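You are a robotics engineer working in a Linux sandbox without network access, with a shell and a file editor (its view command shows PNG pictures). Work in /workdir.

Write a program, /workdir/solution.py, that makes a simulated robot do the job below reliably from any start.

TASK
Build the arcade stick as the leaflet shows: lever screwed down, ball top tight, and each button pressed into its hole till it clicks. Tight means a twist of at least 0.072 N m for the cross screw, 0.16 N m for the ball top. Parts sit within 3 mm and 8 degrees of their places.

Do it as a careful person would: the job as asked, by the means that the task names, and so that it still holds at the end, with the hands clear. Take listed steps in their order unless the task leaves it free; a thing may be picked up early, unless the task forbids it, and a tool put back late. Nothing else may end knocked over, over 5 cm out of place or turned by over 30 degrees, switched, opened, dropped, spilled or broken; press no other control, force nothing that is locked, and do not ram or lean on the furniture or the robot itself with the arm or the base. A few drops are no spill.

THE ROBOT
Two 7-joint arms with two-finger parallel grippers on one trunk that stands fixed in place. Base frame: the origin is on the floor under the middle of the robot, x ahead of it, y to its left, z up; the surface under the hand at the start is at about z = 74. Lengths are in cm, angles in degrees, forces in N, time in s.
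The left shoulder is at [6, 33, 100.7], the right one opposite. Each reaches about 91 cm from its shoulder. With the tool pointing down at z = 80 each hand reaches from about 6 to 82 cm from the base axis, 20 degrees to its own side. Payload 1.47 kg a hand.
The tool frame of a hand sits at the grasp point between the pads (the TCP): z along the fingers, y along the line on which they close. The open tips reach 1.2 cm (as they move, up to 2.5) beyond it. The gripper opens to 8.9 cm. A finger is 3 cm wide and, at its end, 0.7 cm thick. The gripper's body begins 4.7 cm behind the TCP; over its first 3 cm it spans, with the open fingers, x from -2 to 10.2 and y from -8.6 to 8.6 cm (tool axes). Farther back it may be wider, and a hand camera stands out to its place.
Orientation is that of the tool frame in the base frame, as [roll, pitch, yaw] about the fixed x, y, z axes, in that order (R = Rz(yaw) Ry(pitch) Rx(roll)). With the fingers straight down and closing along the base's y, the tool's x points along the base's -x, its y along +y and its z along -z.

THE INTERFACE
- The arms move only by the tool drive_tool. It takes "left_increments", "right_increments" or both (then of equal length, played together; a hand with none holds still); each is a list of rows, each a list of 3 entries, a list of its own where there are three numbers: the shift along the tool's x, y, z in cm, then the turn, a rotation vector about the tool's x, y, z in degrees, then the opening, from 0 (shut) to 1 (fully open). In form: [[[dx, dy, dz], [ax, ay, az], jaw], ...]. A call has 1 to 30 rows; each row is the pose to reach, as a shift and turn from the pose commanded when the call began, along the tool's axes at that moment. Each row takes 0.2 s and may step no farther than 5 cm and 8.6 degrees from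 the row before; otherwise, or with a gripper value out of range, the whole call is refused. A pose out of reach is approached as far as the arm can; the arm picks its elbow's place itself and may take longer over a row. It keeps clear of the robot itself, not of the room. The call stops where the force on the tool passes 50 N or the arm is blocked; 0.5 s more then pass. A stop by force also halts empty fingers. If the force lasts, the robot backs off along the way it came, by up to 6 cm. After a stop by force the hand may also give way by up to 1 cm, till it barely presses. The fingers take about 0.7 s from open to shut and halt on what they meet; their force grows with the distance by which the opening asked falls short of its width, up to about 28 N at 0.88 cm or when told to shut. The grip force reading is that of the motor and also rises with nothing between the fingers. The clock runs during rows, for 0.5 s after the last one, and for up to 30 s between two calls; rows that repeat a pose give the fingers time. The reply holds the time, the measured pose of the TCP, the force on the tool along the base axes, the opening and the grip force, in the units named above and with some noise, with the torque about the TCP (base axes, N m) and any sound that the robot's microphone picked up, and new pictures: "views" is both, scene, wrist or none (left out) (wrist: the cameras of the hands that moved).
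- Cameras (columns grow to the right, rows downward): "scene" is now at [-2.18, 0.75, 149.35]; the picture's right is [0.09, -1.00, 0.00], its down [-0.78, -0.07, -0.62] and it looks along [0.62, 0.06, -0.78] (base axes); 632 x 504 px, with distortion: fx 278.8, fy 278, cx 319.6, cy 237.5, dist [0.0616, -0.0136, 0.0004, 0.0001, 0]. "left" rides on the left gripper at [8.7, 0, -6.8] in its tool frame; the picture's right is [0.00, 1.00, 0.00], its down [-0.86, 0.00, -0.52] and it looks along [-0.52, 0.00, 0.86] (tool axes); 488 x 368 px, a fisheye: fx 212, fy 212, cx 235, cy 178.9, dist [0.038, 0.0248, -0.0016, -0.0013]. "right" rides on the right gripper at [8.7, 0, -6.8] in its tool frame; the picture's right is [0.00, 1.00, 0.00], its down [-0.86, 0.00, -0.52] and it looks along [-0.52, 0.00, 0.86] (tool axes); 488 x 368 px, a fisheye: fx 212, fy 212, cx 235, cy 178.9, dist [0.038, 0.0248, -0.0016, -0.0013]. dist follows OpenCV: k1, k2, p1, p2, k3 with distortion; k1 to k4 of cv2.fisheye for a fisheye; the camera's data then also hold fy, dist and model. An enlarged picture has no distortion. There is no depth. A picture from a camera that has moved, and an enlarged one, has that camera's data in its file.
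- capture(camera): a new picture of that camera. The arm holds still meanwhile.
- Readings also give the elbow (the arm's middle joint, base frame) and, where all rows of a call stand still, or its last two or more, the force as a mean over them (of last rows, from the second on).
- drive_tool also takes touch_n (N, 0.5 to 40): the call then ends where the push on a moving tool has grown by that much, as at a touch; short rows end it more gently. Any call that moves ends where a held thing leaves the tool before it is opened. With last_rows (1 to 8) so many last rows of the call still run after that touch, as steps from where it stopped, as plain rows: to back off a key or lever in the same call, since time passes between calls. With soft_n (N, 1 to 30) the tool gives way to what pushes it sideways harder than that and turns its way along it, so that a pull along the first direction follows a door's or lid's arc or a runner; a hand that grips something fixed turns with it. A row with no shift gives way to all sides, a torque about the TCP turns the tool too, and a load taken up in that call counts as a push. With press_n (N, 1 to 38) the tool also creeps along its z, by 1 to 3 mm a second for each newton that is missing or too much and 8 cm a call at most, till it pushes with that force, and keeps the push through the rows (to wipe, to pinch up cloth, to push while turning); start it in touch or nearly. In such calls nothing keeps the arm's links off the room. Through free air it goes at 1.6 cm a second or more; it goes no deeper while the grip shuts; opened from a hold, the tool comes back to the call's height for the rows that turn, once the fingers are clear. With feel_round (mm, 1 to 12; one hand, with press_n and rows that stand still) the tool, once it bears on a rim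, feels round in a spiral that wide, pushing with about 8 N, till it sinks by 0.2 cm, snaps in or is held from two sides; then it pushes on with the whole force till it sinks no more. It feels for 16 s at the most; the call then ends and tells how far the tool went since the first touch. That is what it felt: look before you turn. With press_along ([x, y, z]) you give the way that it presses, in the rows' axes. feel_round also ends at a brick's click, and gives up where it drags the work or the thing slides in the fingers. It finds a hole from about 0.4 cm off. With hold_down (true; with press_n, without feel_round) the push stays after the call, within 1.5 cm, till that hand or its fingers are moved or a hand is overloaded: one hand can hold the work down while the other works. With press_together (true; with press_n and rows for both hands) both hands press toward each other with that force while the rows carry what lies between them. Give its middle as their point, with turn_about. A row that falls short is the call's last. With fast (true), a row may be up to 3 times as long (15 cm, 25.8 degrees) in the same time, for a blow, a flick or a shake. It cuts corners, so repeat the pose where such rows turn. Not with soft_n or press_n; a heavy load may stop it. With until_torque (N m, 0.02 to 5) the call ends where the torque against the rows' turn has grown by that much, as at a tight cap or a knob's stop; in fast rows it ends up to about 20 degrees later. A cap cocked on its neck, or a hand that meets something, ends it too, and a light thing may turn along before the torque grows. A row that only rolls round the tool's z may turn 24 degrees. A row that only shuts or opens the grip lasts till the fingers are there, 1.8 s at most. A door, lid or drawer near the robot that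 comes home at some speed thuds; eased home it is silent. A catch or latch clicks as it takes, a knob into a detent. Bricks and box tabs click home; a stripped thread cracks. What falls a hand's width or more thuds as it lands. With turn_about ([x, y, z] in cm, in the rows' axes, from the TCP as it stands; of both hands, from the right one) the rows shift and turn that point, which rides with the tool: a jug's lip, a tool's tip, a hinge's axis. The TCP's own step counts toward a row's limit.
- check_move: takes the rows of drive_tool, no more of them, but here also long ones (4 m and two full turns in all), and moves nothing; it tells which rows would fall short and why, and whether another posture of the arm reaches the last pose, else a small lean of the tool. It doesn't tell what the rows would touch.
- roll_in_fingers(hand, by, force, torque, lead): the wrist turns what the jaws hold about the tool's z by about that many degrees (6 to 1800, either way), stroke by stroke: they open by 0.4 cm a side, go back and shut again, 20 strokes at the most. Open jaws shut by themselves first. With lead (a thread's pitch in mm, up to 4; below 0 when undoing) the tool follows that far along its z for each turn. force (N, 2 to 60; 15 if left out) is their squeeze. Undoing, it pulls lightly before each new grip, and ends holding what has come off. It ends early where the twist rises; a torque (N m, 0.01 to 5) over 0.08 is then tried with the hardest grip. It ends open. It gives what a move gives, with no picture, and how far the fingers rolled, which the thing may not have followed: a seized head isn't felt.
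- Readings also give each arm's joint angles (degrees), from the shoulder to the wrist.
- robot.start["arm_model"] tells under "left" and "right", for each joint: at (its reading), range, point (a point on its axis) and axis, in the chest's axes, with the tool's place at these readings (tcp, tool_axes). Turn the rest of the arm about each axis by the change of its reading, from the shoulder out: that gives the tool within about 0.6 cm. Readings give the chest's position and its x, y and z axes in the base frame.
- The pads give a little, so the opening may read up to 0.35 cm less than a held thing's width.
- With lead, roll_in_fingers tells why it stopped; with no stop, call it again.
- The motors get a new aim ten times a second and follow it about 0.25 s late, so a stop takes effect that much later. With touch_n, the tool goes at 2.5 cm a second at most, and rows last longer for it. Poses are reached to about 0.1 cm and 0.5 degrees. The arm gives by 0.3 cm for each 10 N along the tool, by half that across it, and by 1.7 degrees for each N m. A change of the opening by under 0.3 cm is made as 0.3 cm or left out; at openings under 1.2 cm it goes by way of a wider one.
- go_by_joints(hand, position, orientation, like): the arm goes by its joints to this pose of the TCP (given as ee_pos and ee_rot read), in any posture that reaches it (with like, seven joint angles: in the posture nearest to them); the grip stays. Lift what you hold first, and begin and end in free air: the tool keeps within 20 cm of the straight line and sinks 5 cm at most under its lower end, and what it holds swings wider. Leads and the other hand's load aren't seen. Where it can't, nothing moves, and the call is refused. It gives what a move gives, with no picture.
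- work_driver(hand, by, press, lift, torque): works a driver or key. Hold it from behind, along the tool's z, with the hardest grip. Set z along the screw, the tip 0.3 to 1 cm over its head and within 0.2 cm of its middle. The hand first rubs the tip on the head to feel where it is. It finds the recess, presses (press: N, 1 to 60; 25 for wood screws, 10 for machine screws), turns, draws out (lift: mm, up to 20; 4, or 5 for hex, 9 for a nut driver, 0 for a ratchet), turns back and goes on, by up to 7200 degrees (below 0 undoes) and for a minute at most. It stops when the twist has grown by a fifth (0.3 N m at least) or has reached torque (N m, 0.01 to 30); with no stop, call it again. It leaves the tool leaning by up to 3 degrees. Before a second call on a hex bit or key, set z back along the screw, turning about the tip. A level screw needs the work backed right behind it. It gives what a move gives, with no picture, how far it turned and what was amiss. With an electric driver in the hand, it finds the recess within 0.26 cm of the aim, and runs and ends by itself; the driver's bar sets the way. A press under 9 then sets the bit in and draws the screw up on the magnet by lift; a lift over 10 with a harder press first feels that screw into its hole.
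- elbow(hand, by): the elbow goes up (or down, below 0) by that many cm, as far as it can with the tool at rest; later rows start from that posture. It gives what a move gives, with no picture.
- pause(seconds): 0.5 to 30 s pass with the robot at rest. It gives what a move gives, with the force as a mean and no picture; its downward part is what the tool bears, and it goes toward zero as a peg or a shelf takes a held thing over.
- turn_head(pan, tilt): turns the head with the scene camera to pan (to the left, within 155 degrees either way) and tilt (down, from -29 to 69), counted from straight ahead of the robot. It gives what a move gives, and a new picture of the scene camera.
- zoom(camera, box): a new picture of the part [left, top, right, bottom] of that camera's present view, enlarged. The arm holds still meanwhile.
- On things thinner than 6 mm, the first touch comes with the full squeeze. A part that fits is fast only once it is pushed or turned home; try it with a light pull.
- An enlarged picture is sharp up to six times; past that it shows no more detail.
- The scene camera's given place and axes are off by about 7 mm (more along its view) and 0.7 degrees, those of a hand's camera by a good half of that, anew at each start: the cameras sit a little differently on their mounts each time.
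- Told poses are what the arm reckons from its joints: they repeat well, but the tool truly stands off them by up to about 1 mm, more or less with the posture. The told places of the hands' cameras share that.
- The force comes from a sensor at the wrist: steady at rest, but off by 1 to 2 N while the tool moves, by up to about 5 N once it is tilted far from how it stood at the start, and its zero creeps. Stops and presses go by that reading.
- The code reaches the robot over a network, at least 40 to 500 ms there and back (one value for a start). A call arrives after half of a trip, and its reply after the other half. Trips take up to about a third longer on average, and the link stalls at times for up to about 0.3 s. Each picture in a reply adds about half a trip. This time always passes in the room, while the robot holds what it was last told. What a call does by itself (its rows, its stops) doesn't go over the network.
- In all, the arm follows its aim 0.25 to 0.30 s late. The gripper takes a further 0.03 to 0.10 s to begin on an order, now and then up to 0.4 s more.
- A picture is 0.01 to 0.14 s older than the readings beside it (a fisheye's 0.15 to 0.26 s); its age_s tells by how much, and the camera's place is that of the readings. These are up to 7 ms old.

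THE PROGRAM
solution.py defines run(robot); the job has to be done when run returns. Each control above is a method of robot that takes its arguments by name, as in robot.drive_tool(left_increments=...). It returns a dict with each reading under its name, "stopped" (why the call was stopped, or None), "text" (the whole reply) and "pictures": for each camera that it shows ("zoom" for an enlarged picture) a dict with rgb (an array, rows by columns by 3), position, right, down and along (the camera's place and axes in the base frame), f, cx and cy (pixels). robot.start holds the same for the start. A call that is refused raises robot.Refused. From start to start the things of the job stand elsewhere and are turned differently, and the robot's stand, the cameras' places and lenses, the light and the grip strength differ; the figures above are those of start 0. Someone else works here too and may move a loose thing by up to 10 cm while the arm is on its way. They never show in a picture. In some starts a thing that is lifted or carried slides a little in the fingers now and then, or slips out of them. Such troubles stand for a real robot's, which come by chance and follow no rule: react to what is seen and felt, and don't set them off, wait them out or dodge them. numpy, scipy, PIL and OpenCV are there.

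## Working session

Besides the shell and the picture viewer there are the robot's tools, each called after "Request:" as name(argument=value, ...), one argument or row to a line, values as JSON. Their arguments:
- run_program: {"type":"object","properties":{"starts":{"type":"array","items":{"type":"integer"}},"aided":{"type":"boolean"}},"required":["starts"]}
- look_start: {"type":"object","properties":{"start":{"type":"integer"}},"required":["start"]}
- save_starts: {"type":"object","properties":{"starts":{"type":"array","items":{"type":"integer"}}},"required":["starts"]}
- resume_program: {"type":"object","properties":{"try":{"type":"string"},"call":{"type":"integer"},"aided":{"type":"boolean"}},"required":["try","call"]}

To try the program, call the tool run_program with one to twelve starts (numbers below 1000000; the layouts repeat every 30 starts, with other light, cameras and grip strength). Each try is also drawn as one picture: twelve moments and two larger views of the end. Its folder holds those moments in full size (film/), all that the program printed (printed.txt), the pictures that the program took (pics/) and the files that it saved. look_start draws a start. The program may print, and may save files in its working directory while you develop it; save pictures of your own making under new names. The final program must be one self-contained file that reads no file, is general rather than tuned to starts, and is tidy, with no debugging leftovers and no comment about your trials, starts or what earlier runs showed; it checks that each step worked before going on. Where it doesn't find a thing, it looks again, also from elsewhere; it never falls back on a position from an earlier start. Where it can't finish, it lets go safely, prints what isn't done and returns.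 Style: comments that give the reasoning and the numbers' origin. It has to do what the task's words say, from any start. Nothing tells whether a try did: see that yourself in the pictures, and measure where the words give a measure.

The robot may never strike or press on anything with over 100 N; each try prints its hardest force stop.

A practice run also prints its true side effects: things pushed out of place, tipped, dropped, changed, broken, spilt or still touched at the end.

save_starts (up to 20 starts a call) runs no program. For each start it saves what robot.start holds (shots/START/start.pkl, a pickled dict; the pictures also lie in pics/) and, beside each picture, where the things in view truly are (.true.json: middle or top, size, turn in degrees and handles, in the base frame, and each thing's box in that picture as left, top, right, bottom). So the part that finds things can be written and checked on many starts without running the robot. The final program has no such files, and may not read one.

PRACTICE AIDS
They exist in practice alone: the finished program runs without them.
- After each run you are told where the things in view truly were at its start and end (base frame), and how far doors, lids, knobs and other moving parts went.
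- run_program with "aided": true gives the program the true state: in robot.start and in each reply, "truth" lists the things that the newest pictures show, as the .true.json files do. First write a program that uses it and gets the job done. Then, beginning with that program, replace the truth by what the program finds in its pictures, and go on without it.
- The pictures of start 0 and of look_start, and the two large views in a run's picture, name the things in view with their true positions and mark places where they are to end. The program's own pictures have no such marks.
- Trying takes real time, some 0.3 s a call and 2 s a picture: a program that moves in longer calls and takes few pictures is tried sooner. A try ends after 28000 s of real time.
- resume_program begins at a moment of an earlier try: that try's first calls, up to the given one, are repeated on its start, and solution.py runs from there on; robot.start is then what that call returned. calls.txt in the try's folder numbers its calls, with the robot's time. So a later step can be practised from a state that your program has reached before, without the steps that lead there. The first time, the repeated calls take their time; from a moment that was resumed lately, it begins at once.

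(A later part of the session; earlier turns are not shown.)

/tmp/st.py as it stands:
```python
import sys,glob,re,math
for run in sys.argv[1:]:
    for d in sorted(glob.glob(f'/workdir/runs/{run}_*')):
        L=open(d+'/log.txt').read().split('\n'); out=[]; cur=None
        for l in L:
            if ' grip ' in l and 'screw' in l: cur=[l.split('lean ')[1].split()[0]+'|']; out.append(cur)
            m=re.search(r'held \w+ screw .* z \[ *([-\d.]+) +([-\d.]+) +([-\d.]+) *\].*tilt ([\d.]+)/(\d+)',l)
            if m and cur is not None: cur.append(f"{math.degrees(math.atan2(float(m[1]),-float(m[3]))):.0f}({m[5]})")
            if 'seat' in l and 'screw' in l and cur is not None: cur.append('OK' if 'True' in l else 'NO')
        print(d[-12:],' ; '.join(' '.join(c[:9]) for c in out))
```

Request:
run_program(
  starts=[235,244,204,210,221,249,250,251,252,253],
  aided=true,
)

```text
start 235: the program ran to its end; ended at 397 s after 268 calls; force stops 0; side effects: none; picture: runs/054_start235/film.png
truly, at the start (base frame, cm): arcade stick case middle [50.8, 5.0, 76.6], turned -158.0 degrees; joystick lever middle [59.6, 33.3, 77.7], turned -45.0 degrees; dust washer middle [75.1, 34.7, 76.9], turned -70.0 degrees; ball top middle [68.9, 48.7, 75.7], turned 104.0 degrees; pink push button middle [31.6, -12.9, 75.6], turned -44.0 degrees; white push button middle [77.0, -7.6, 75.6], turned 14.0 degrees; green push button middle [55.8, -25.1, 75.6], turned 16.0 degrees; blue push button middle [68.0, -17.6, 75.6], turned 2.0 degrees; red push button middle [55.8, -15.1, 75.6], turned -129.0 degrees; grey push button middle [64.3, -26.7, 75.6], turned -109.0 degrees; orange push button middle [71.3, -5.5, 75.6], turned 6.0 degrees; yellow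 push button middle [85.7, -19.4, 75.6], turned -166.0 degrees; electric cross screwdriver middle [44.9, 29.7, 89.9], turned -67.0 degrees; way bar (green end pushed in: it drives in; red: o middle [44.5, 29.5, 84.8], slid to 0.5 (shut -0.5, open 0.5); electric cross screwdriver shaft middle [45.0, 29.7, 79.5], turned to -0.0 degrees (shut 0.0, open 360.0); tool block middle [45.0, 29.7, 77.5], turned -67.0 degrees
truly, at the end (base frame, cm): arcade stick case middle [50.8, 5.0, 76.6], turned -158.0 degrees; joystick lever middle [58.4, 8.0, 79.9], turned -157.0 degrees; dust washer middle [75.1, 34.7, 76.9], turned -70.0 degrees; cross screw middle [57.1, 11.1, 79.5], turned -142.0 degrees; cross screw middle [59.7, 4.8, 79.5], turned 158.0 degrees; ball top middle [68.9, 48.7, 75.7], turned 104.0 degrees; pink push button middle [31.6, -12.9, 75.6], turned -44.0 degrees; white push button middle [77.0, -7.6, 75.6], turned 14.0 degrees; green push button middle [55.8, -25.1, 75.6], turned 16.0 degrees; blue push button middle [68.0, -17.6, 75.6], turned 2.0 degrees; red push button middle [55.8, -15.1, 75.6], turned -129.0 degrees; grey push button middle [64.3, -26.7, 75.6], turned -109.0 degrees; orange push button middle [71.3, -5.5, 75.6], turned 6.0 degrees; yellow push button middle [85.7, -19.4, 75.6], turned -166.0 degrees; way bar (green end pushed in: it drives in; red: o middle [44.5, 29.5, 84.8], slid to 0.5 (shut -0.5, open 0.5); electric cross screwdriver middle [44.9, 29.7, 89.9], turned -67.0 degrees
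truly, parts that move: way bar (green end pushed in: it drives in; red: o slides from -5 (shut) to 5 (open) mm: 5 at the start, 5 to 5 on the way, 5 at the end; electric cross screwdriver shaft turns from 0 (shut) to 360 (open) degrees: -0 at the start, -0 to -0 on the way, -0 at the end

start 244: the program ran to its end; ended at 615 s after 341 calls; force stops 0; side effects: none; picture: runs/054_start244/film.png
truly, at the start (base frame, cm): arcade stick case middle [53.5, -11.8, 76.6], turned 176.0 degrees; joystick lever middle [59.8, 14.3, 77.7], turned -138.0 degrees; dust washer middle [69.8, 23.0, 76.9], turned -97.0 degrees; ball top middle [73.1, 6.6, 75.7], turned 98.0 degrees; pink push button middle [47.9, 4.0, 75.6], turned -97.0 degrees; white push button middle [65.5, -36.5, 75.6], turned 170.0 degrees; green push button middle [61.8, -45.5, 75.6], turned 60.0 degrees; blue push button middle [37.2, -27.8, 75.6], turned -56.0 degrees; red push button middle [62.5, -26.8, 75.6], turned -169.0 degrees; grey push button middle [74.2, -31.0, 75.6], turned -10.0 degrees; orange push button middle [75.2, -20.1, 75.6], turned 40.0 degrees; yellow push button middle [46.4, -29.8, 75.6], turned -108.0 degrees; electric cross screwdriver middle [46.1, 20.0, 89.9], turned -63.0 degrees; way bar (green end pushed in: it drives in; red: o middle [45.7, 19.8, 84.8], slid to 0.5 (shut -0.5, open 0.5); electric cross screwdriver shaft middle [46.2, 20.0, 79.5], turned to -0.0 degrees (shut 0.0, open 360.0); tool block middle [46.2, 20.1, 77.5], turned -63.0 degrees
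truly, at the end (base frame, cm): arcade stick case middle [46.2, -4.3, 76.6], turned 175.0 degrees; joystick lever middle [54.2, -5.1, 79.9], turned 175.0 degrees; dust washer middle [69.8, 23.0, 76.9], turned -97.0 degrees; cross screw middle [54.5, -1.8, 79.5], turned -123.0 degrees; cross screw middle [53.9, -8.6, 79.5], turned 162.0 degrees; ball top middle [73.1, 6.6, 75.7], turned 98.0 degrees; pink push button middle [54.0, -36.0, 75.6], turned -130.0 degrees; white push button middle [65.5, -36.5, 75.6], turned 170.0 degrees; green push button middle [61.8, -45.5, 75.6], turned 60.0 degrees; blue push button middle [37.2, -27.8, 75.6], turned -56.0 degrees; red push button middle [62.5, -26.8, 75.6], turned -169.0 degrees; grey push button middle [74.2, -31.0, 75.6], turned -10.0 degrees; orange push button middle [75.2, -20.1, 75.6], turned 40.0 degrees; yellow push button middle [46.4, -29.8, 75.6], turned -108.0 degrees; way bar (green end pushed in: it drives in; red: o middle [45.7, 19.8, 84.8], slid to 0.5 (shut -0.5, open 0.5); electric cross screwdriver middle [46.1, 20.0, 89.9], turned -63.0 degrees
truly, parts that move: way bar (green end pushed in: it drives in; red: o slides from -5 (shut) to 5 (open) mm: 5 at the start, 5 to 5 on the way, 5 at the end; electric cross screwdriver shaft turns from 0 (shut) to 360 (open) degrees: -0 at the start, -0 to -0 on the way, -0 at the end

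start 204: the program ran to its end; ended at 472 s after 279 calls; force stops 0; side effects: none; picture: runs/054_start204/film.png
truly, at the start (base frame, cm): arcade stick case middle [59.9, 7.9, 76.6], turned 84.0 degrees; joystick lever middle [60.1, 35.6, 77.7], turned -69.0 degrees; dust washer middle [70.0, 35.9, 76.9], turned -90.0 degrees; ball top middle [76.1, 35.9, 75.7], turned 104.0 degrees; pink push button middle [81.8, -24.0, 75.6], turned -63.0 degrees; white push button middle [50.3, -12.4, 75.6], turned 101.0 degrees; green push button middle [55.2, -34.3, 75.6], turned 69.0 degrees; blue push button middle [57.9, -20.6, 75.6], turned 43.0 degrees; red push button middle [46.9, -29.2, 75.6], turned -175.0 degrees; grey push button middle [43.2, -14.1, 75.6], turned 92.0 degrees; orange push button middle [63.7, -13.3, 75.6], turned 115.0 degrees; yellow push button middle [70.1, -17.8, 75.6], turned -49.0 degrees; electric cross screwdriver middle [45.8, 41.3, 89.9], turned -101.0 degrees; way bar (green end pushed in: it drives in; red: o middle [45.4, 41.4, 84.8], slid to 0.5 (shut -0.5, open 0.5); electric cross screwdriver shaft middle [45.9, 41.3, 79.5], turned to -0.0 degrees (shut 0.0, open 360.0); tool block middle [45.9, 41.3, 77.5], turned -101.0 degrees
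truly, at the end (base frame, cm): arcade stick case middle [59.2, 8.4, 76.6], turned 81.0 degrees; joystick lever middle [57.9, 0.5, 79.9], turned -99.0 degrees; dust washer middle [70.0, 35.9, 76.9], turned -90.0 degrees; cross screw middle [61.2, -0.1, 79.5], turned 171.0 degrees; cross screw middle [54.5, 1.0, 79.5], turned 68.0 degrees; ball top middle [76.1, 35.9, 75.7], turned 104.0 degrees; pink push button middle [81.8, -24.0, 75.6], turned -63.0 degrees; white push button middle [50.3, -12.4, 75.6], turned 101.0 degrees; green push button middle [55.2, -34.3, 75.6], turned 69.0 degrees; blue push button middle [57.9, -20.6, 75.6], turned 43.0 degrees; red push button middle [46.9, -29.2, 75.6], turned -175.0 degrees; grey push button middle [43.2, -14.1, 75.6], turned 92.0 degrees; orange push button middle [63.7, -13.3, 75.6], turned 115.0 degrees; yellow push button middle [70.1, -17.8, 75.6], turned -49.0 degrees; arcade stick leaflet middle [92.2, 9.3, 87.3], turned -86.0 degrees; screw holder middle [70.0, 34.5, 75.6], turned -90.0 degrees
truly, parts that move: way bar (green end pushed in: it drives in; red: o slides from -5 (shut) to 5 (open) mm: 5 at the start, 5 to 5 on the way, 5 at the end; electric cross screwdriver shaft turns from 0 (shut) to 360 (open) degrees: -0 at the start, -0 to -0 on the way, -0 at the end

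start 210: the program ran to its end; ended at 666 s after 387 calls; force stops 0; side effects: none; picture: runs/054_start210/film.png
truly, at the start (base frame, cm): arcade stick case middle [61.6, 5.7, 76.6], turned -86.0 degrees; joystick lever middle [62.6, 28.3, 77.7], turned 163.0 degrees; dust washer middle [72.0, 35.7, 76.9], turned -77.0 degrees; ball top middle [64.5, 48.1, 75.7], turned 39.0 degrees; pink push button middle [58.5, -22.4, 75.6], turned -158.0 degrees; white push button middle [49.9, -30.6, 75.6], turned 36.0 degrees; green push button middle [44.4, -28.3, 75.6], turned -104.0 degrees; blue push button middle [65.8, -30.8, 75.6], turned 95.0 degrees; red push button middle [59.2, -15.6, 75.6], turned -159.0 degrees; grey push button middle [47.9, 3.4, 75.6], turned -169.0 degrees; orange push button middle [42.8, 8.7, 75.6], turned 72.0 degrees; yellow push button middle [71.3, -28.5, 75.6], turned 162.0 degrees; electric cross screwdriver middle [51.3, 38.6, 89.9], turned -76.0 degrees; way bar (green end pushed in: it drives in; red: o middle [50.8, 38.5, 84.8], slid to 0.5 (shut -0.5, open 0.5); electric cross screwdriver shaft middle [51.4, 38.6, 79.5], turned to -0.0 degrees (shut 0.0, open 360.0); tool block middle [51.4, 38.6, 77.5], turned -76.0 degrees
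truly, at the end (base frame, cm): arcade stick case middle [59.5, 4.9, 76.6], turned -83.0 degrees; joystick lever middle [58.6, 13.0, 79.9], turned 97.0 degrees; dust washer middle [72.0, 35.7, 76.9], turned -77.0 degrees; cross screw middle [55.2, 12.5, 79.5], turned -158.0 degrees; cross screw middle [62.0, 13.3, 79.5], turned 175.0 degrees; ball top middle [64.5, 48.1, 75.7], turned 39.0 degrees; pink push button middle [58.5, -22.4, 75.6], turned -158.0 degrees; white push button middle [49.9, -30.6, 75.6], turned 36.0 degrees; green push button middle [44.4, -28.3, 75.6], turned -104.0 degrees; blue push button middle [65.8, -30.8, 75.6], turned 95.0 degrees; red push button middle [59.2, -15.6, 75.6], turned -159.0 degrees; grey push button middle [36.1, -6.0, 75.6], turned 139.0 degrees; orange push button middle [42.8, 8.7, 75.6], turned 72.0 degrees; yellow push button middle [71.3, -28.5, 75.6], turned 162.0 degrees; way bar (green end pushed in: it drives in; red: o middle [50.8, 38.5, 84.8], slid to 0.5 (shut -0.5, open 0.5); electric cross screwdriver middle [51.3, 38.6, 89.9], turned -76.0 degrees
truly, parts that move: way bar (green end pushed in: it drives in; red: o slides from -5 (shut) to 5 (open) mm: 5 at the start, 5 to 5 on the way, 5 at the end; electric cross screwdriver shaft turns from 0 (shut) to 360 (open) degrees: -0 at the start, -0 to -0 on the way, -0 at the end

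start 221: the program ran to its end; ended at 883 s after 606 calls; force stops 0; side effects: none; picture: runs/054_start221/film.png
truly, at the start (base frame, cm): arcade stick case middle [71.5, 3.1, 76.6], turned 89.0 degrees; joystick lever middle [56.2, 3.2, 77.7], turned -169.0 degrees; dust washer middle [68.9, 33.5, 76.9], turned -67.0 degrees; ball top middle [78.8, 42.4, 75.7], turned -23.0 degrees; pink push button middle [65.8, -18.9, 75.6], turned -169.0 degrees; white push button middle [52.6, -33.6, 75.6], turned 16.0 degrees; green push button middle [64.9, -30.5, 75.6], turned -149.0 degrees; blue push button middle [49.6, -14.7, 75.6], turned 70.0 degrees; red push button middle [78.5, -20.0, 75.6], turned 175.0 degrees; grey push button middle [68.0, -40.1, 75.6], turned -154.0 degrees; orange push button middle [55.5, -15.2, 75.6], turned -124.0 degrees; yellow push button middle [51.5, -22.6, 75.6], turned 122.0 degrees; electric cross screwdriver middle [54.5, 32.4, 89.9], turned -61.0 degrees; way bar (green end pushed in: it drives in; red: o middle [54.1, 32.2, 84.8], slid to 0.5 (shut -0.5, open 0.5); electric cross screwdriver shaft middle [54.6, 32.5, 79.5], turned to -0.0 degrees (shut 0.0, open 360.0); tool block middle [54.6, 32.5, 77.5], turned -61.0 degrees
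truly, at the end (base frame, cm): arcade stick case middle [58.2, 5.6, 76.6], turned 74.0 degrees; joystick lever middle [55.9, -2.2, 79.9], turned -106.0 degrees; dust washer middle [68.9, 33.5, 76.9], turned -67.0 degrees; cross screw middle [59.1, -3.1, 79.5], turned 163.0 degrees; cross screw middle [52.6, -1.3, 79.5], turned 28.0 degrees; ball top middle [78.8, 42.4, 75.7], turned -23.0 degrees; pink push button middle [65.8, -18.9, 75.6], turned -169.0 degrees; white push button middle [52.6, -33.6, 75.6], turned 16.0 degrees; green push button middle [63.6, -30.6, 75.6], turned 178.0 degrees; blue push button middle [49.6, -14.7, 75.6], turned 70.0 degrees; red push button middle [78.8, -19.6, 75.6], turned 177.0 degrees; grey push button middle [68.0, -40.1, 75.6], turned -154.0 degrees; orange push button middle [55.9, -15.4, 75.6], turned -108.0 degrees; yellow push button middle [51.5, -22.6, 75.6], turned 122.0 degrees; way bar (green end pushed in: it drives in; red: o middle [54.1, 32.2, 84.8], slid to 0.5 (shut -0.5, open 0.5); electric cross screwdriver middle [54.5, 32.4, 89.9], turned -61.0 degrees
truly, parts that move: way bar (green end pushed in: it drives in; red: o slides from -5 (shut) to 5 (open) mm: 5 at the start, 5 to 5 on the way, 5 at the end; electric cross screwdriver shaft turns from 0 (shut) to 360 (open) degrees: -0 at the start, -0 to -0 on the way, -0 at the end
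Setback: the spot for the lever is not free.
Setback: the lever has slipped out of the fingers.

start 249: the program ran to its end; ended at 758 s after 396 calls; force stops 0; side effects: none; picture: runs/054_start249/film.png
truly, at the start (base frame, cm): arcade stick case middle [48.4, -5.8, 76.6], turned -176.0 degrees; joystick lever middle [76.3, -1.4, 77.7], turned -97.0 degrees; dust washer middle [72.0, 20.4, 76.9], turned -100.0 degrees; ball top middle [61.8, 12.4, 75.7], turned 158.0 degrees; pink push button middle [65.7, -20.2, 75.6], turned 110.0 degrees; white push button middle [52.8, -35.8, 75.6], turned -67.0 degrees; green push button middle [41.7, -26.9, 75.6], turned 167.0 degrees; blue push button middle [47.6, -46.2, 75.6], turned -33.0 degrees; red push button middle [73.8, -44.1, 75.6], turned -14.0 degrees; grey push button middle [75.1, -29.4, 75.6], turned -20.0 degrees; orange push button middle [51.9, -25.6, 75.6], turned 53.0 degrees; yellow push button middle [47.1, -32.6, 75.6], turned 97.0 degrees; electric cross screwdriver middle [56.6, 35.7, 89.9], turned -57.0 degrees; way bar (green end pushed in: it drives in; red: o middle [56.2, 35.5, 84.8], slid to 0.5 (shut -0.5, open 0.5); screw holder middle [71.8, 19.0, 75.6], turned -100.0 degrees; electric cross screwdriver shaft middle [56.7, 35.8, 79.5], turned to -0.0 degrees (shut 0.0, open 360.0)
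truly, at the end (base frame, cm): arcade stick case middle [47.0, -4.5, 76.6], turned -176.0 degrees; joystick lever middle [55.1, -4.1, 79.9], turned -176.0 degrees; dust washer middle [72.0, 20.4, 76.9], turned -100.0 degrees; cross screw middle [55.3, -7.5, 79.5], turned 122.0 degrees; cross screw middle [54.9, -0.7, 79.5], turned -143.0 degrees; ball top middle [61.8, 12.4, 75.7], turned 158.0 degrees; pink push button middle [65.7, -20.2, 75.6], turned 110.0 degrees; white push button middle [52.8, -35.8, 75.6], turned -67.0 degrees; green push button middle [41.7, -26.9, 75.6], turned 167.0 degrees; blue push button middle [47.6, -46.2, 75.6], turned -33.0 degrees; red push button middle [73.8, -44.1, 75.6], turned -14.0 degrees; grey push button middle [75.1, -29.4, 75.6], turned -20.0 degrees; orange push button middle [51.9, -25.6, 75.6], turned 53.0 degrees; yellow push button middle [47.1, -32.6, 75.6], turned 97.0 degrees; screw holder middle [71.8, 19.0, 75.6], turned -100.0 degrees; way bar (green end pushed in: it drives in; red: o middle [56.2, 35.5, 84.8], slid to 0.5 (shut -0.5, open 0.5)
truly, parts that move: way bar (green end pushed in: it drives in; red: o slides from -5 (shut) to 5 (open) mm: 5 at the start, 5 to 5 on the way, 5 at the end; electric cross screwdriver shaft turns from 0 (shut) to 360 (open) degrees: -0 at the start, -0 to -0 on the way, -0 at the end
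Setback: the lever is not where it was.

start 250: the program ran to its end; ended at 845 s after 593 calls; force stops 0; side effects: none; picture: runs/054_start250/film.png
truly, at the start (base frame, cm): arcade stick case middle [52.9, -5.6, 76.6], turned -109.0 degrees; joystick lever middle [53.6, 21.2, 77.7], turned 152.0 degrees; dust washer middle [75.9, 22.0, 76.9], turned -78.0 degrees; ball top middle [74.4, 34.7, 75.6], turned 37.0 degrees; pink push button middle [37.9, -32.7, 75.6], turned -60.0 degrees; white push button middle [48.0, -30.5, 75.6], turned 48.0 degrees; green push button middle [67.2, -35.1, 75.6], turned -30.0 degrees; blue push button middle [64.3, -26.3, 75.6], turned 92.0 degrees; red push button middle [57.1, -42.9, 75.6], turned 107.0 degrees; grey push button middle [72.8, -26.9, 75.6], turned -121.0 degrees; orange push button middle [58.9, -50.6, 75.6], turned -6.0 degrees; yellow push button middle [54.1, -27.6, 75.6], turned 17.0 degrees; electric cross screwdriver middle [51.4, 34.7, 89.9], turned -105.0 degrees; way bar (green end pushed in: it drives in; red: o middle [50.9, 34.8, 84.8], slid to 0.5 (shut -0.5, open 0.5); electric cross screwdriver shaft middle [51.4, 34.7, 79.5], turned to -0.0 degrees (shut 0.0, open 360.0); tool block middle [51.5, 34.7, 77.5], turned -105.0 degrees
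truly, at the end (base frame, cm): arcade stick case middle [52.9, -5.6, 76.6], turned -109.0 degrees; joystick lever middle [55.6, 2.0, 79.9], turned 70.0 degrees; dust washer middle [75.9, 22.0, 76.9], turned -78.0 degrees; cross screw middle [75.7, -7.0, 74.3], turned 12.0 degrees; ball top middle [74.4, 34.7, 75.6], turned 37.0 degrees; pink push button middle [37.9, -32.7, 75.6], turned -60.0 degrees; white push button middle [48.0, -30.5, 75.6], turned 48.0 degrees; green push button middle [67.2, -35.1, 75.6], turned -30.0 degrees; blue push button middle [64.3, -26.3, 75.6], turned 92.0 degrees; red push button middle [57.1, -42.9, 75.6], turned 107.0 degrees; grey push button middle [72.8, -26.9, 75.6], turned -121.0 degrees; orange push button middle [58.9, -50.6, 75.6], turned -6.0 degrees; yellow push button middle [54.1, -27.6, 75.6], turned 17.0 degrees; arcade stick leaflet middle [93.1, 9.4, 87.3], turned -91.0 degrees; screw holder middle [76.2, 20.7, 75.6], turned -78.0 degrees; electric cross screwdriver middle [51.4, 34.7, 89.9], turned -105.0 degrees
truly, parts that move: way bar (green end pushed in: it drives in; red: o slides from -5 (shut) to 5 (open) mm: 5 at the start, 5 to 5 on the way, 5 at the end; electric cross screwdriver shaft turns from 0 (shut) to 360 (open) degrees: -0 at the start, -0 to -0 on the way, -0 at the end
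Setback: the fingers met something on the way down to the second screw.
Setback: the fingers met something on the way down to the second screw.
Setback: the fingers met something on the way down to the second screw.
Setback: the fingers met something on the way down to the second screw.

start 251: the program ran to its end; ended at 512 s after 349 calls; force stops 0; side effects: none; picture: runs/054_start251/film.png
truly, at the start (base frame, cm): arcade stick case middle [71.5, 3.1, 76.6], turned 89.0 degrees; joystick lever middle [56.2, 3.2, 77.7], turned -169.0 degrees; dust washer middle [68.9, 33.5, 76.9], turned -67.0 degrees; cross screw middle [48.4, 12.7, 74.3], turned 139.0 degrees; ball top middle [78.8, 42.4, 75.7], turned -23.0 degrees; pink push button middle [65.8, -18.9, 75.6], turned -169.0 degrees; white push button middle [52.6, -33.6, 75.6], turned 16.0 degrees; green push button middle [64.9, -30.5, 75.6], turned -149.0 degrees; blue push button middle [49.6, -14.7, 75.6], turned 70.0 degrees; red push button middle [78.5, -20.0, 75.6], turned 175.0 degrees; grey push button middle [68.0, -40.1, 75.6], turned -154.0 degrees; orange push button middle [55.5, -15.2, 75.6], turned -124.0 degrees; yellow push button middle [51.5, -22.6, 75.6], turned 122.0 degrees; electric cross screwdriver middle [54.5, 32.4, 89.9], turned -61.0 degrees; way bar (green end pushed in: it drives in; red: o middle [54.1, 32.2, 84.8], slid to 0.5 (shut -0.5, open 0.5); electric cross screwdriver shaft middle [54.6, 32.5, 79.5], turned to -0.0 degrees (shut 0.0, open 360.0)
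truly, at the end (base frame, cm): arcade stick case middle [58.1, 5.7, 76.6], turned 75.0 degrees; joystick lever middle [56.0, -2.1, 79.9], turned 75.0 degrees; dust washer middle [68.9, 33.5, 76.9], turned -67.0 degrees; cross screw middle [59.2, -3.0, 79.5], turned 168.0 degrees; pink push button middle [65.8, -18.9, 75.6], turned -169.0 degrees; white push button middle [52.6, -33.6, 75.6], turned 16.0 degrees; green push button middle [64.9, -30.5, 75.6], turned -149.0 degrees; blue push button middle [49.6, -14.7, 75.6], turned 70.0 degrees; red push button middle [78.5, -20.0, 75.6], turned 175.0 degrees; grey push button middle [68.0, -40.1, 75.6], turned -154.0 degrees; orange push button middle [55.5, -15.2, 75.6], turned -124.0 degrees; yellow push button middle [51.5, -22.6, 75.6], turned 122.0 degrees; way bar (green end pushed in: it drives in; red: o middle [54.1, 32.2, 84.8], slid to 0.5 (shut -0.5, open 0.5); electric cross screwdriver middle [54.5, 32.4, 89.9], turned -61.0 degrees; electric cross screwdriver shaft middle [54.6, 32.5, 79.5], turned to -0.0 degrees (shut 0.0, open 360.0); arcade stick leaflet middle [97.8, 1.6, 87.3], turned -86.0 degrees
truly, parts that move: way bar (green end pushed in: it drives in; red: o slides from -5 (shut) to 5 (open) mm: 5 at the start, 5 to 5 on the way, 5 at the end; electric cross screwdriver shaft turns from 0 (shut) to 360 (open) degrees: -0 at the start, -0 to -0 on the way, -0 at the end

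start 252: the program ran to its end; ended at 557 s after 363 calls; force stops 0; side effects: none; picture: runs/054_start252/film.png
truly, at the start (base frame, cm): arcade stick case middle [62.5, -2.0, 76.6], turned -90.0 degrees; joystick lever middle [46.3, 18.8, 77.7], turned 116.0 degrees; dust washer middle [73.0, 25.5, 76.9], turned -94.0 degrees; ball top middle [69.1, 39.5, 75.7], turned -13.0 degrees; pink push button middle [46.9, -23.1, 75.6], turned -132.0 degrees; white push button middle [53.7, -38.2, 75.6], turned 47.0 degrees; green push button middle [73.6, -45.3, 75.6], turned -120.0 degrees; blue push button middle [69.0, -29.2, 75.6], turned -179.0 degrees; red push button middle [79.8, -22.4, 75.6], turned 118.0 degrees; grey push button middle [62.1, -30.6, 75.6], turned -119.0 degrees; orange push button middle [45.2, -6.4, 75.6], turned 18.0 degrees; yellow push button middle [53.1, -21.0, 75.6], turned 159.0 degrees; electric cross screwdriver middle [49.5, 33.2, 89.9], turned -83.0 degrees; way bar (green end pushed in: it drives in; red: o middle [49.0, 33.2, 84.8], slid to 0.5 (shut -0.5, open 0.5); electric cross screwdriver shaft middle [49.6, 33.2, 79.5], turned to -0.0 degrees (shut 0.0, open 360.0); tool block middle [49.6, 33.2, 77.5], turned -83.0 degrees
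truly, at the end (base frame, cm): arcade stick case middle [60.4, -1.5, 76.6], turned -87.0 degrees; joystick lever middle [60.2, 6.6, 79.9], turned 93.0 degrees; dust washer middle [73.0, 25.5, 76.9], turned -94.0 degrees; cross screw middle [63.6, 6.8, 79.5], turned 134.0 degrees; cross screw middle [56.8, 6.5, 79.5], turned 165.0 degrees; ball top middle [69.1, 39.5, 75.7], turned -13.0 degrees; pink push button middle [46.9, -23.1, 75.6], turned -132.0 degrees; white push button middle [53.7, -38.2, 75.6], turned 47.0 degrees; green push button middle [73.6, -45.3, 75.6], turned -120.0 degrees; blue push button middle [69.0, -29.2, 75.6], turned -179.0 degrees; red push button middle [79.8, -22.4, 75.6], turned 118.0 degrees; grey push button middle [62.1, -30.6, 75.6], turned -119.0 degrees; orange push button middle [45.2, -6.4, 75.6], turned 18.0 degrees; yellow push button middle [53.1, -21.0, 75.6], turned 159.0 degrees; screw holder middle [72.9, 24.1, 75.6], turned -94.0 degrees; way bar (green end pushed in: it drives in; red: o middle [49.0, 33.2, 84.8], slid to 0.5 (shut -0.5, open 0.5)
truly, parts that move: way bar (green end pushed in: it drives in; red: o slides from -5 (shut) to 5 (open) mm: 5 at the start, 5 to 5 on the way, 5 at the end; electric cross screwdriver shaft turns from 0 (shut) to 360 (open) degrees: -0 at the start, -0 to -0 on the way, -0 at the end

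start 253: the program ran to its end; ended at 557 s after 352 calls; force stops 0; side effects: none; picture: runs/054_start253/film.png
truly, at the start (base frame, cm): arcade stick case middle [62.8, -1.9, 76.6], turned -90.0 degrees; joystick lever middle [41.9, 14.5, 77.7], turned 142.0 degrees; dust washer middle [70.7, 27.1, 76.9], turned -111.0 degrees; cross screw middle [49.0, 1.2, 74.3], turned 167.0 degrees; ball top middle [76.3, 38.5, 75.7], turned -71.0 degrees; pink push button middle [53.2, -24.1, 75.6], turned -97.0 degrees; white push button middle [62.4, -30.4, 75.6], turned -47.0 degrees; green push button middle [47.4, -8.5, 75.6], turned 92.0 degrees; blue push button middle [77.5, -26.3, 75.6], turned 31.0 degrees; red push button middle [42.0, -28.6, 75.6], turned 129.0 degrees; grey push button middle [69.4, -22.4, 75.6], turned 4.0 degrees; orange push button middle [43.5, -3.1, 75.6], turned -6.0 degrees; yellow push button middle [70.3, -38.6, 75.6], turned -32.0 degrees; electric cross screwdriver middle [53.5, 29.8, 89.9], turned -72.0 degrees; way bar (green end pushed in: it drives in; red: o middle [53.1, 29.7, 84.8], slid to 0.5 (shut -0.5, open 0.5); tool block middle [53.6, 29.9, 77.5], turned -72.0 degrees
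truly, at the end (base frame, cm): arcade stick case middle [60.6, -0.8, 76.6], turned -88.0 degrees; joystick lever middle [60.4, 7.2, 79.9], turned 93.0 degrees; dust washer middle [70.7, 27.1, 76.9], turned -111.0 degrees; cross screw middle [63.8, 7.4, 79.5], turned 170.0 degrees; cross screw middle [57.0, 7.1, 79.5], turned -160.0 degrees; ball top middle [76.3, 38.5, 75.7], turned -71.0 degrees; pink push button middle [53.2, -24.1, 75.6], turned -97.0 degrees; white push button middle [62.4, -30.4, 75.6], turned -47.0 degrees; green push button middle [51.1, -36.0, 75.6], turned 58.0 degrees; blue push button middle [77.5, -26.3, 75.6], turned 31.0 degrees; red push button middle [42.0, -28.6, 75.6], turned 129.0 degrees; grey push button middle [69.4, -22.4, 75.6], turned 4.0 degrees; orange push button middle [43.5, -3.1, 75.6], turned -6.0 degrees; yellow push button middle [70.3, -38.6, 75.6], turned -32.0 degrees; way bar (green end pushed in: it drives in; red: o middle [53.1, 29.7, 84.8], slid to 0.5 (shut -0.5, open 0.5); electric cross screwdriver middle [53.5, 29.8, 89.9], turned -72.0 degrees
truly, parts that move: way bar (green end pushed in: it drives in; red: o slides from -5 (shut) to 5 (open) mm: 5 at the start, 5 to 5 on the way, 5 at the end; electric cross screwdriver shaft turns from 0 (shut) to 360 (open) degrees: -0 at the start, -0 to -0 on the way, -0 at the end
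```

```bash
cd /workdir && ls runs | tail -15 && cat dev/extra.py 2>/dev/null; python3 /tmp/st.py 054; wc -l dev/p?_*.py
```

```text
050_start246
050_start247
050_start248
052_start235
053_start235
054_start204
054_start210
054_start221
054_start235
054_start244
054_start249
054_start250
054_start251
054_start252
054_start253
054_start204 0| -3(2) -17(1) -2(15) OK ; 0| -9(9) -10(1) OK
054_start210 15| ; 0| 13(14) 13(14) 13(13) 10(11) 11(1) 11(1) OK ; 0| ; 0| 18(18) 18(18) 17(18) 11(11) 11(1) OK
054_start221 0| ; 0| 15(16) 15(15) 14(15) 9(9) 9(1) OK ; 0| 9(10) 9(1) OK
054_start235 0| -2(2) -2(1) OK ; 30| ; 0| -4(4) -4(1) OK
054_start244 0| ; 0| 3(3) 3(1) 4(1) OK ; 30| ; 0| -2(1) -2(1) OK
054_start249 0| -1(0) -1(1) OK ; 0| -1(2) -1(1) OK
054_start250 0| 6(7) 7(1) OK ; 15| ; 15| ; 15| ; 15|
054_start251 0| ; 0| -11(11) -10(1) -10(1) -10(1) -11(0) OK ; 0| -11(11) -10(1) OK
054_start252 30| ; 0| 16(16) 16(17) 16(16) 10(11) 11(1) OK ; 30| ; 0| 21(22) 19(20) 19(19) 8(9) 9(1) OK
054_start253 0| ; 0| 23(24) 22(23) 20(22) 7(7) 6(0) OK ; 30| ; 0| 11(11) 11(0) OK
   486 dev/p1_core.py
   325 dev/p2_view.py
   150 dev/p3_parts.py
   279 dev/p4_find.py
   410 dev/p5_bench.py
   386 dev/p6_handling.py
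   381 dev/p7_steps.py
  2417 total
```

```bash
cd /workdir && cat runs/054_start250/log.txt | cut -c1-220 | tail -150
```

```text
[0 0s] STEP survey (real 0)
[102 131s]  sight l driver #1 q 0.68 err [-0.09  0.02  0.04] tilt 0.0/0 tip [-0.19  0.02  0.04] yaw 0.6
[112 154s]  inspect red [ 57.5  -42.98  74.  ] True #2 q 0.40 err [0.26 0.23 0.02] tilt 180.0/0
[123 175s]  inspect ball [74.46 34.67 75.66] True #3 q 1.00 err [ 0.03 -0.03  0.12] tilt 0.0/157
[131 188s]  inspect first screw [61.8  16.34 74.35] True #5 q 0.45 err [-0.   -0.05  0.14] tilt 80.0/80
[142 206s]  inspect second screw [75.55 -7.18 74.35] True #7 q 0.43 err [0.12 0.19 0.05] tilt 80.0/80
[142 206s]  survey []
[142 206s] STEP bring_case_within_reach (real 220)
[142 206s] STEP set_lever_in lever (real 220)
[149 219s]  sight l lever #8 q 0.77 err [-0.01 -0.02  0.02] tilt 0.0/0 yaw -0.1
[152 224s]  grip lever l lean 0 reach 49 w 4.4 at [53.6  21.13 78.76]
[157 232s]  held lever #9 q 0.77 hold [0.05 0.01 2.32] z [ 0.02  0.   -1.  ] err [ 0.05 -0.05  0.1 ] tilt 1.4/0 yaw -0.3
[161 234s]  sight l case #10 q 0.96 err [-0.03 -0.1   0.02] tilt 0.0/0 yaw -0.8
[164 242s]   lower free off [ 0.03 -0.05  0.05] F [-0.4 -0.1 -0.9]
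[169 248s]  seat lever True h 0.1 #11 q 0.74 err [-0.09 -0.05  0.12] tilt 0.0/0 yaw 0.2
[169 248s] STEP set_screw_in first screw (real 263)
[173 253s]  sight l first screw #12 q 0.65 err [-0.03  0.01  0.14] tilt 80.0/80
[175 257s]   lower touch off [0.03 0.05 0.06] F [-1.  -0.1  1.5]
[176 259s]  grip first screw l lean 0 reach 59 w 0.87 at [62.54 17.74 76.55]
[181 267s]  sight l case #13 q 1.00 err [-0.03 -0.    0.07] tilt 0.0/0 yaw -0.5
[191 282s]  held first screw #14 q 0.76 hold [-1.17 -0.04  2.05] z [ 0.11  0.01 -0.99] err [-0.04  0.03  0.09] tilt 6.3/7
[195 288s]  held first screw #15 q 0.80 hold [-1.19 -0.01  1.97] z [ 0.12  0.01 -0.99] err [-0.01  0.02  0.15] tilt 0.3/1
[199 290s]  sight l case #16 q 1.00 err [-0.07 -0.05  0.05] tilt 0.0/0 yaw -0.5
[204 296s]   lower free off [0.05 0.04 0.03] F [ 1.1 -0.7  0.3]
[210 303s]  seat first screw True h 0.46 #17 q 0.78 err [-0.13  0.   -0.02] tilt 0.0/0
[210 303s] STEP set_screw_in second screw (real 338)
[217 321s]  sight r second screw #18 q 0.42 err [ 0.07 -0.02  0.07] tilt 80.0/80
[219 325s]   lower touch off [ 0.04 -0.06  0.48] F [0.2 0.1 0.9]
[219 325s]  grip second screw r lean 15 reach 74 w 2.39 at [75.77 -7.15 77.12]
[219 325s] Setback: the fingers met something on the way down to the second screw.
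[305 419s]  sight l driver #19 q 0.68 err [-0.11  0.02  0.04] tilt 0.0/0 tip [-0.21  0.02  0.04] yaw 0.3
[315 450s]  inspect red [ 57.37 -43.    74.  ] True #20 q 0.40 err [0.25 0.24 0.  ] tilt 180.0/0
[326 471s]  inspect ball [74.4  34.74 75.66] True #21 q 1.00 err [ 0.04 -0.04  0.13] tilt 0.0/157
[326 471s]  inspect second screw [90.65 -6.33 74.35] False #22 q 1.00 err [15.54 33.76 -4.25] tilt 0.0/0
[337 491s]  inspect second screw [75.52 -7.19 74.35] True #24 q 0.41 err [0.08 0.19 0.05] tilt 80.0/80
[337 491s]  survey []
[341 497s]  sight r second screw #25 q 0.52 err [ 0.08 -0.01  0.04] tilt 80.0/80
[343 501s]   lower touch off [ 0.01 -0.04  0.51] F [-0.1  0.   1. ]
[343 501s]  grip second screw r lean 15 reach 74 w 2.45 at [75.76 -7.12 77.12]
[343 501s] Setback: the fingers met something on the way down to the second screw.
[430 592s]  sight l driver #26 q 0.69 err [-0.09  0.    0.05] tilt 0.0/0 tip [-0.19  0.    0.05] yaw 0.7
[440 624s]  inspect red [ 57.33 -43.17  74.  ] True #27 q 0.40 err [ 0.26  0.22 -0.02] tilt 180.0/0
[451 645s]  inspect ball [74.43 34.72 75.66] True #28 q 1.00 err [ 0.04 -0.04  0.16] tilt 0.0/157
[451 645s]  inspect second screw [90.66 -6.36 74.35] False #29 q 1.00 err [15.54 33.76 -4.22] tilt 0.0/0
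[462 664s]  inspect second screw [75.67 -7.11 74.35] True #31 q 0.41 err [0.1  0.18 0.07] tilt 80.0/80
[462 664s]  survey []
[466 668s]  sight r second screw #32 q 0.59 err [-0.02 -0.01  0.08] tilt 80.0/80
[468 671s]   lower touch off [-0.02 -0.05  0.5 ] F [0.  0.2 0.2]
[468 671s]  grip second screw r lean 15 reach 74 w 2.39 at [75.75 -7.21 77.15]
[468 671s] Setback: the fingers met something on the way down to the second screw.
[555 762s]  sight l driver #33 q 0.68 err [-0.09 -0.01  0.04] tilt 0.0/0 tip [-0.19 -0.01  0.04] yaw 0.3
[565 793s]  inspect red [ 57.35 -42.99  74.  ] True #34 q 0.36 err [0.26 0.23 0.01] tilt 180.0/0
[576 816s]  inspect ball [74.39 34.71 75.66] True #35 q 1.00 err [ 0.04 -0.04  0.15] tilt 0.0/157
[587 836s]  inspect second screw [75.5  -7.07 74.35] True #37 q 0.46 err [0.11 0.2  0.05] tilt 80.0/80
[587 836s]  survey []
[591 841s]  sight r second screw #38 q 0.49 err [ 0.1  -0.02  0.04] tilt 80.0/80
[593 845s]   lower touch off [ 0.01 -0.07  0.52] F [-0.4  0.5  0.8]
[593 845s]  grip second screw r lean 15 reach 74 w 2.36 at [75.65 -7.13 77.13]
[593 845s] Setback: the fingers met something on the way down to the second screw.
[593 845s] END real 862
```

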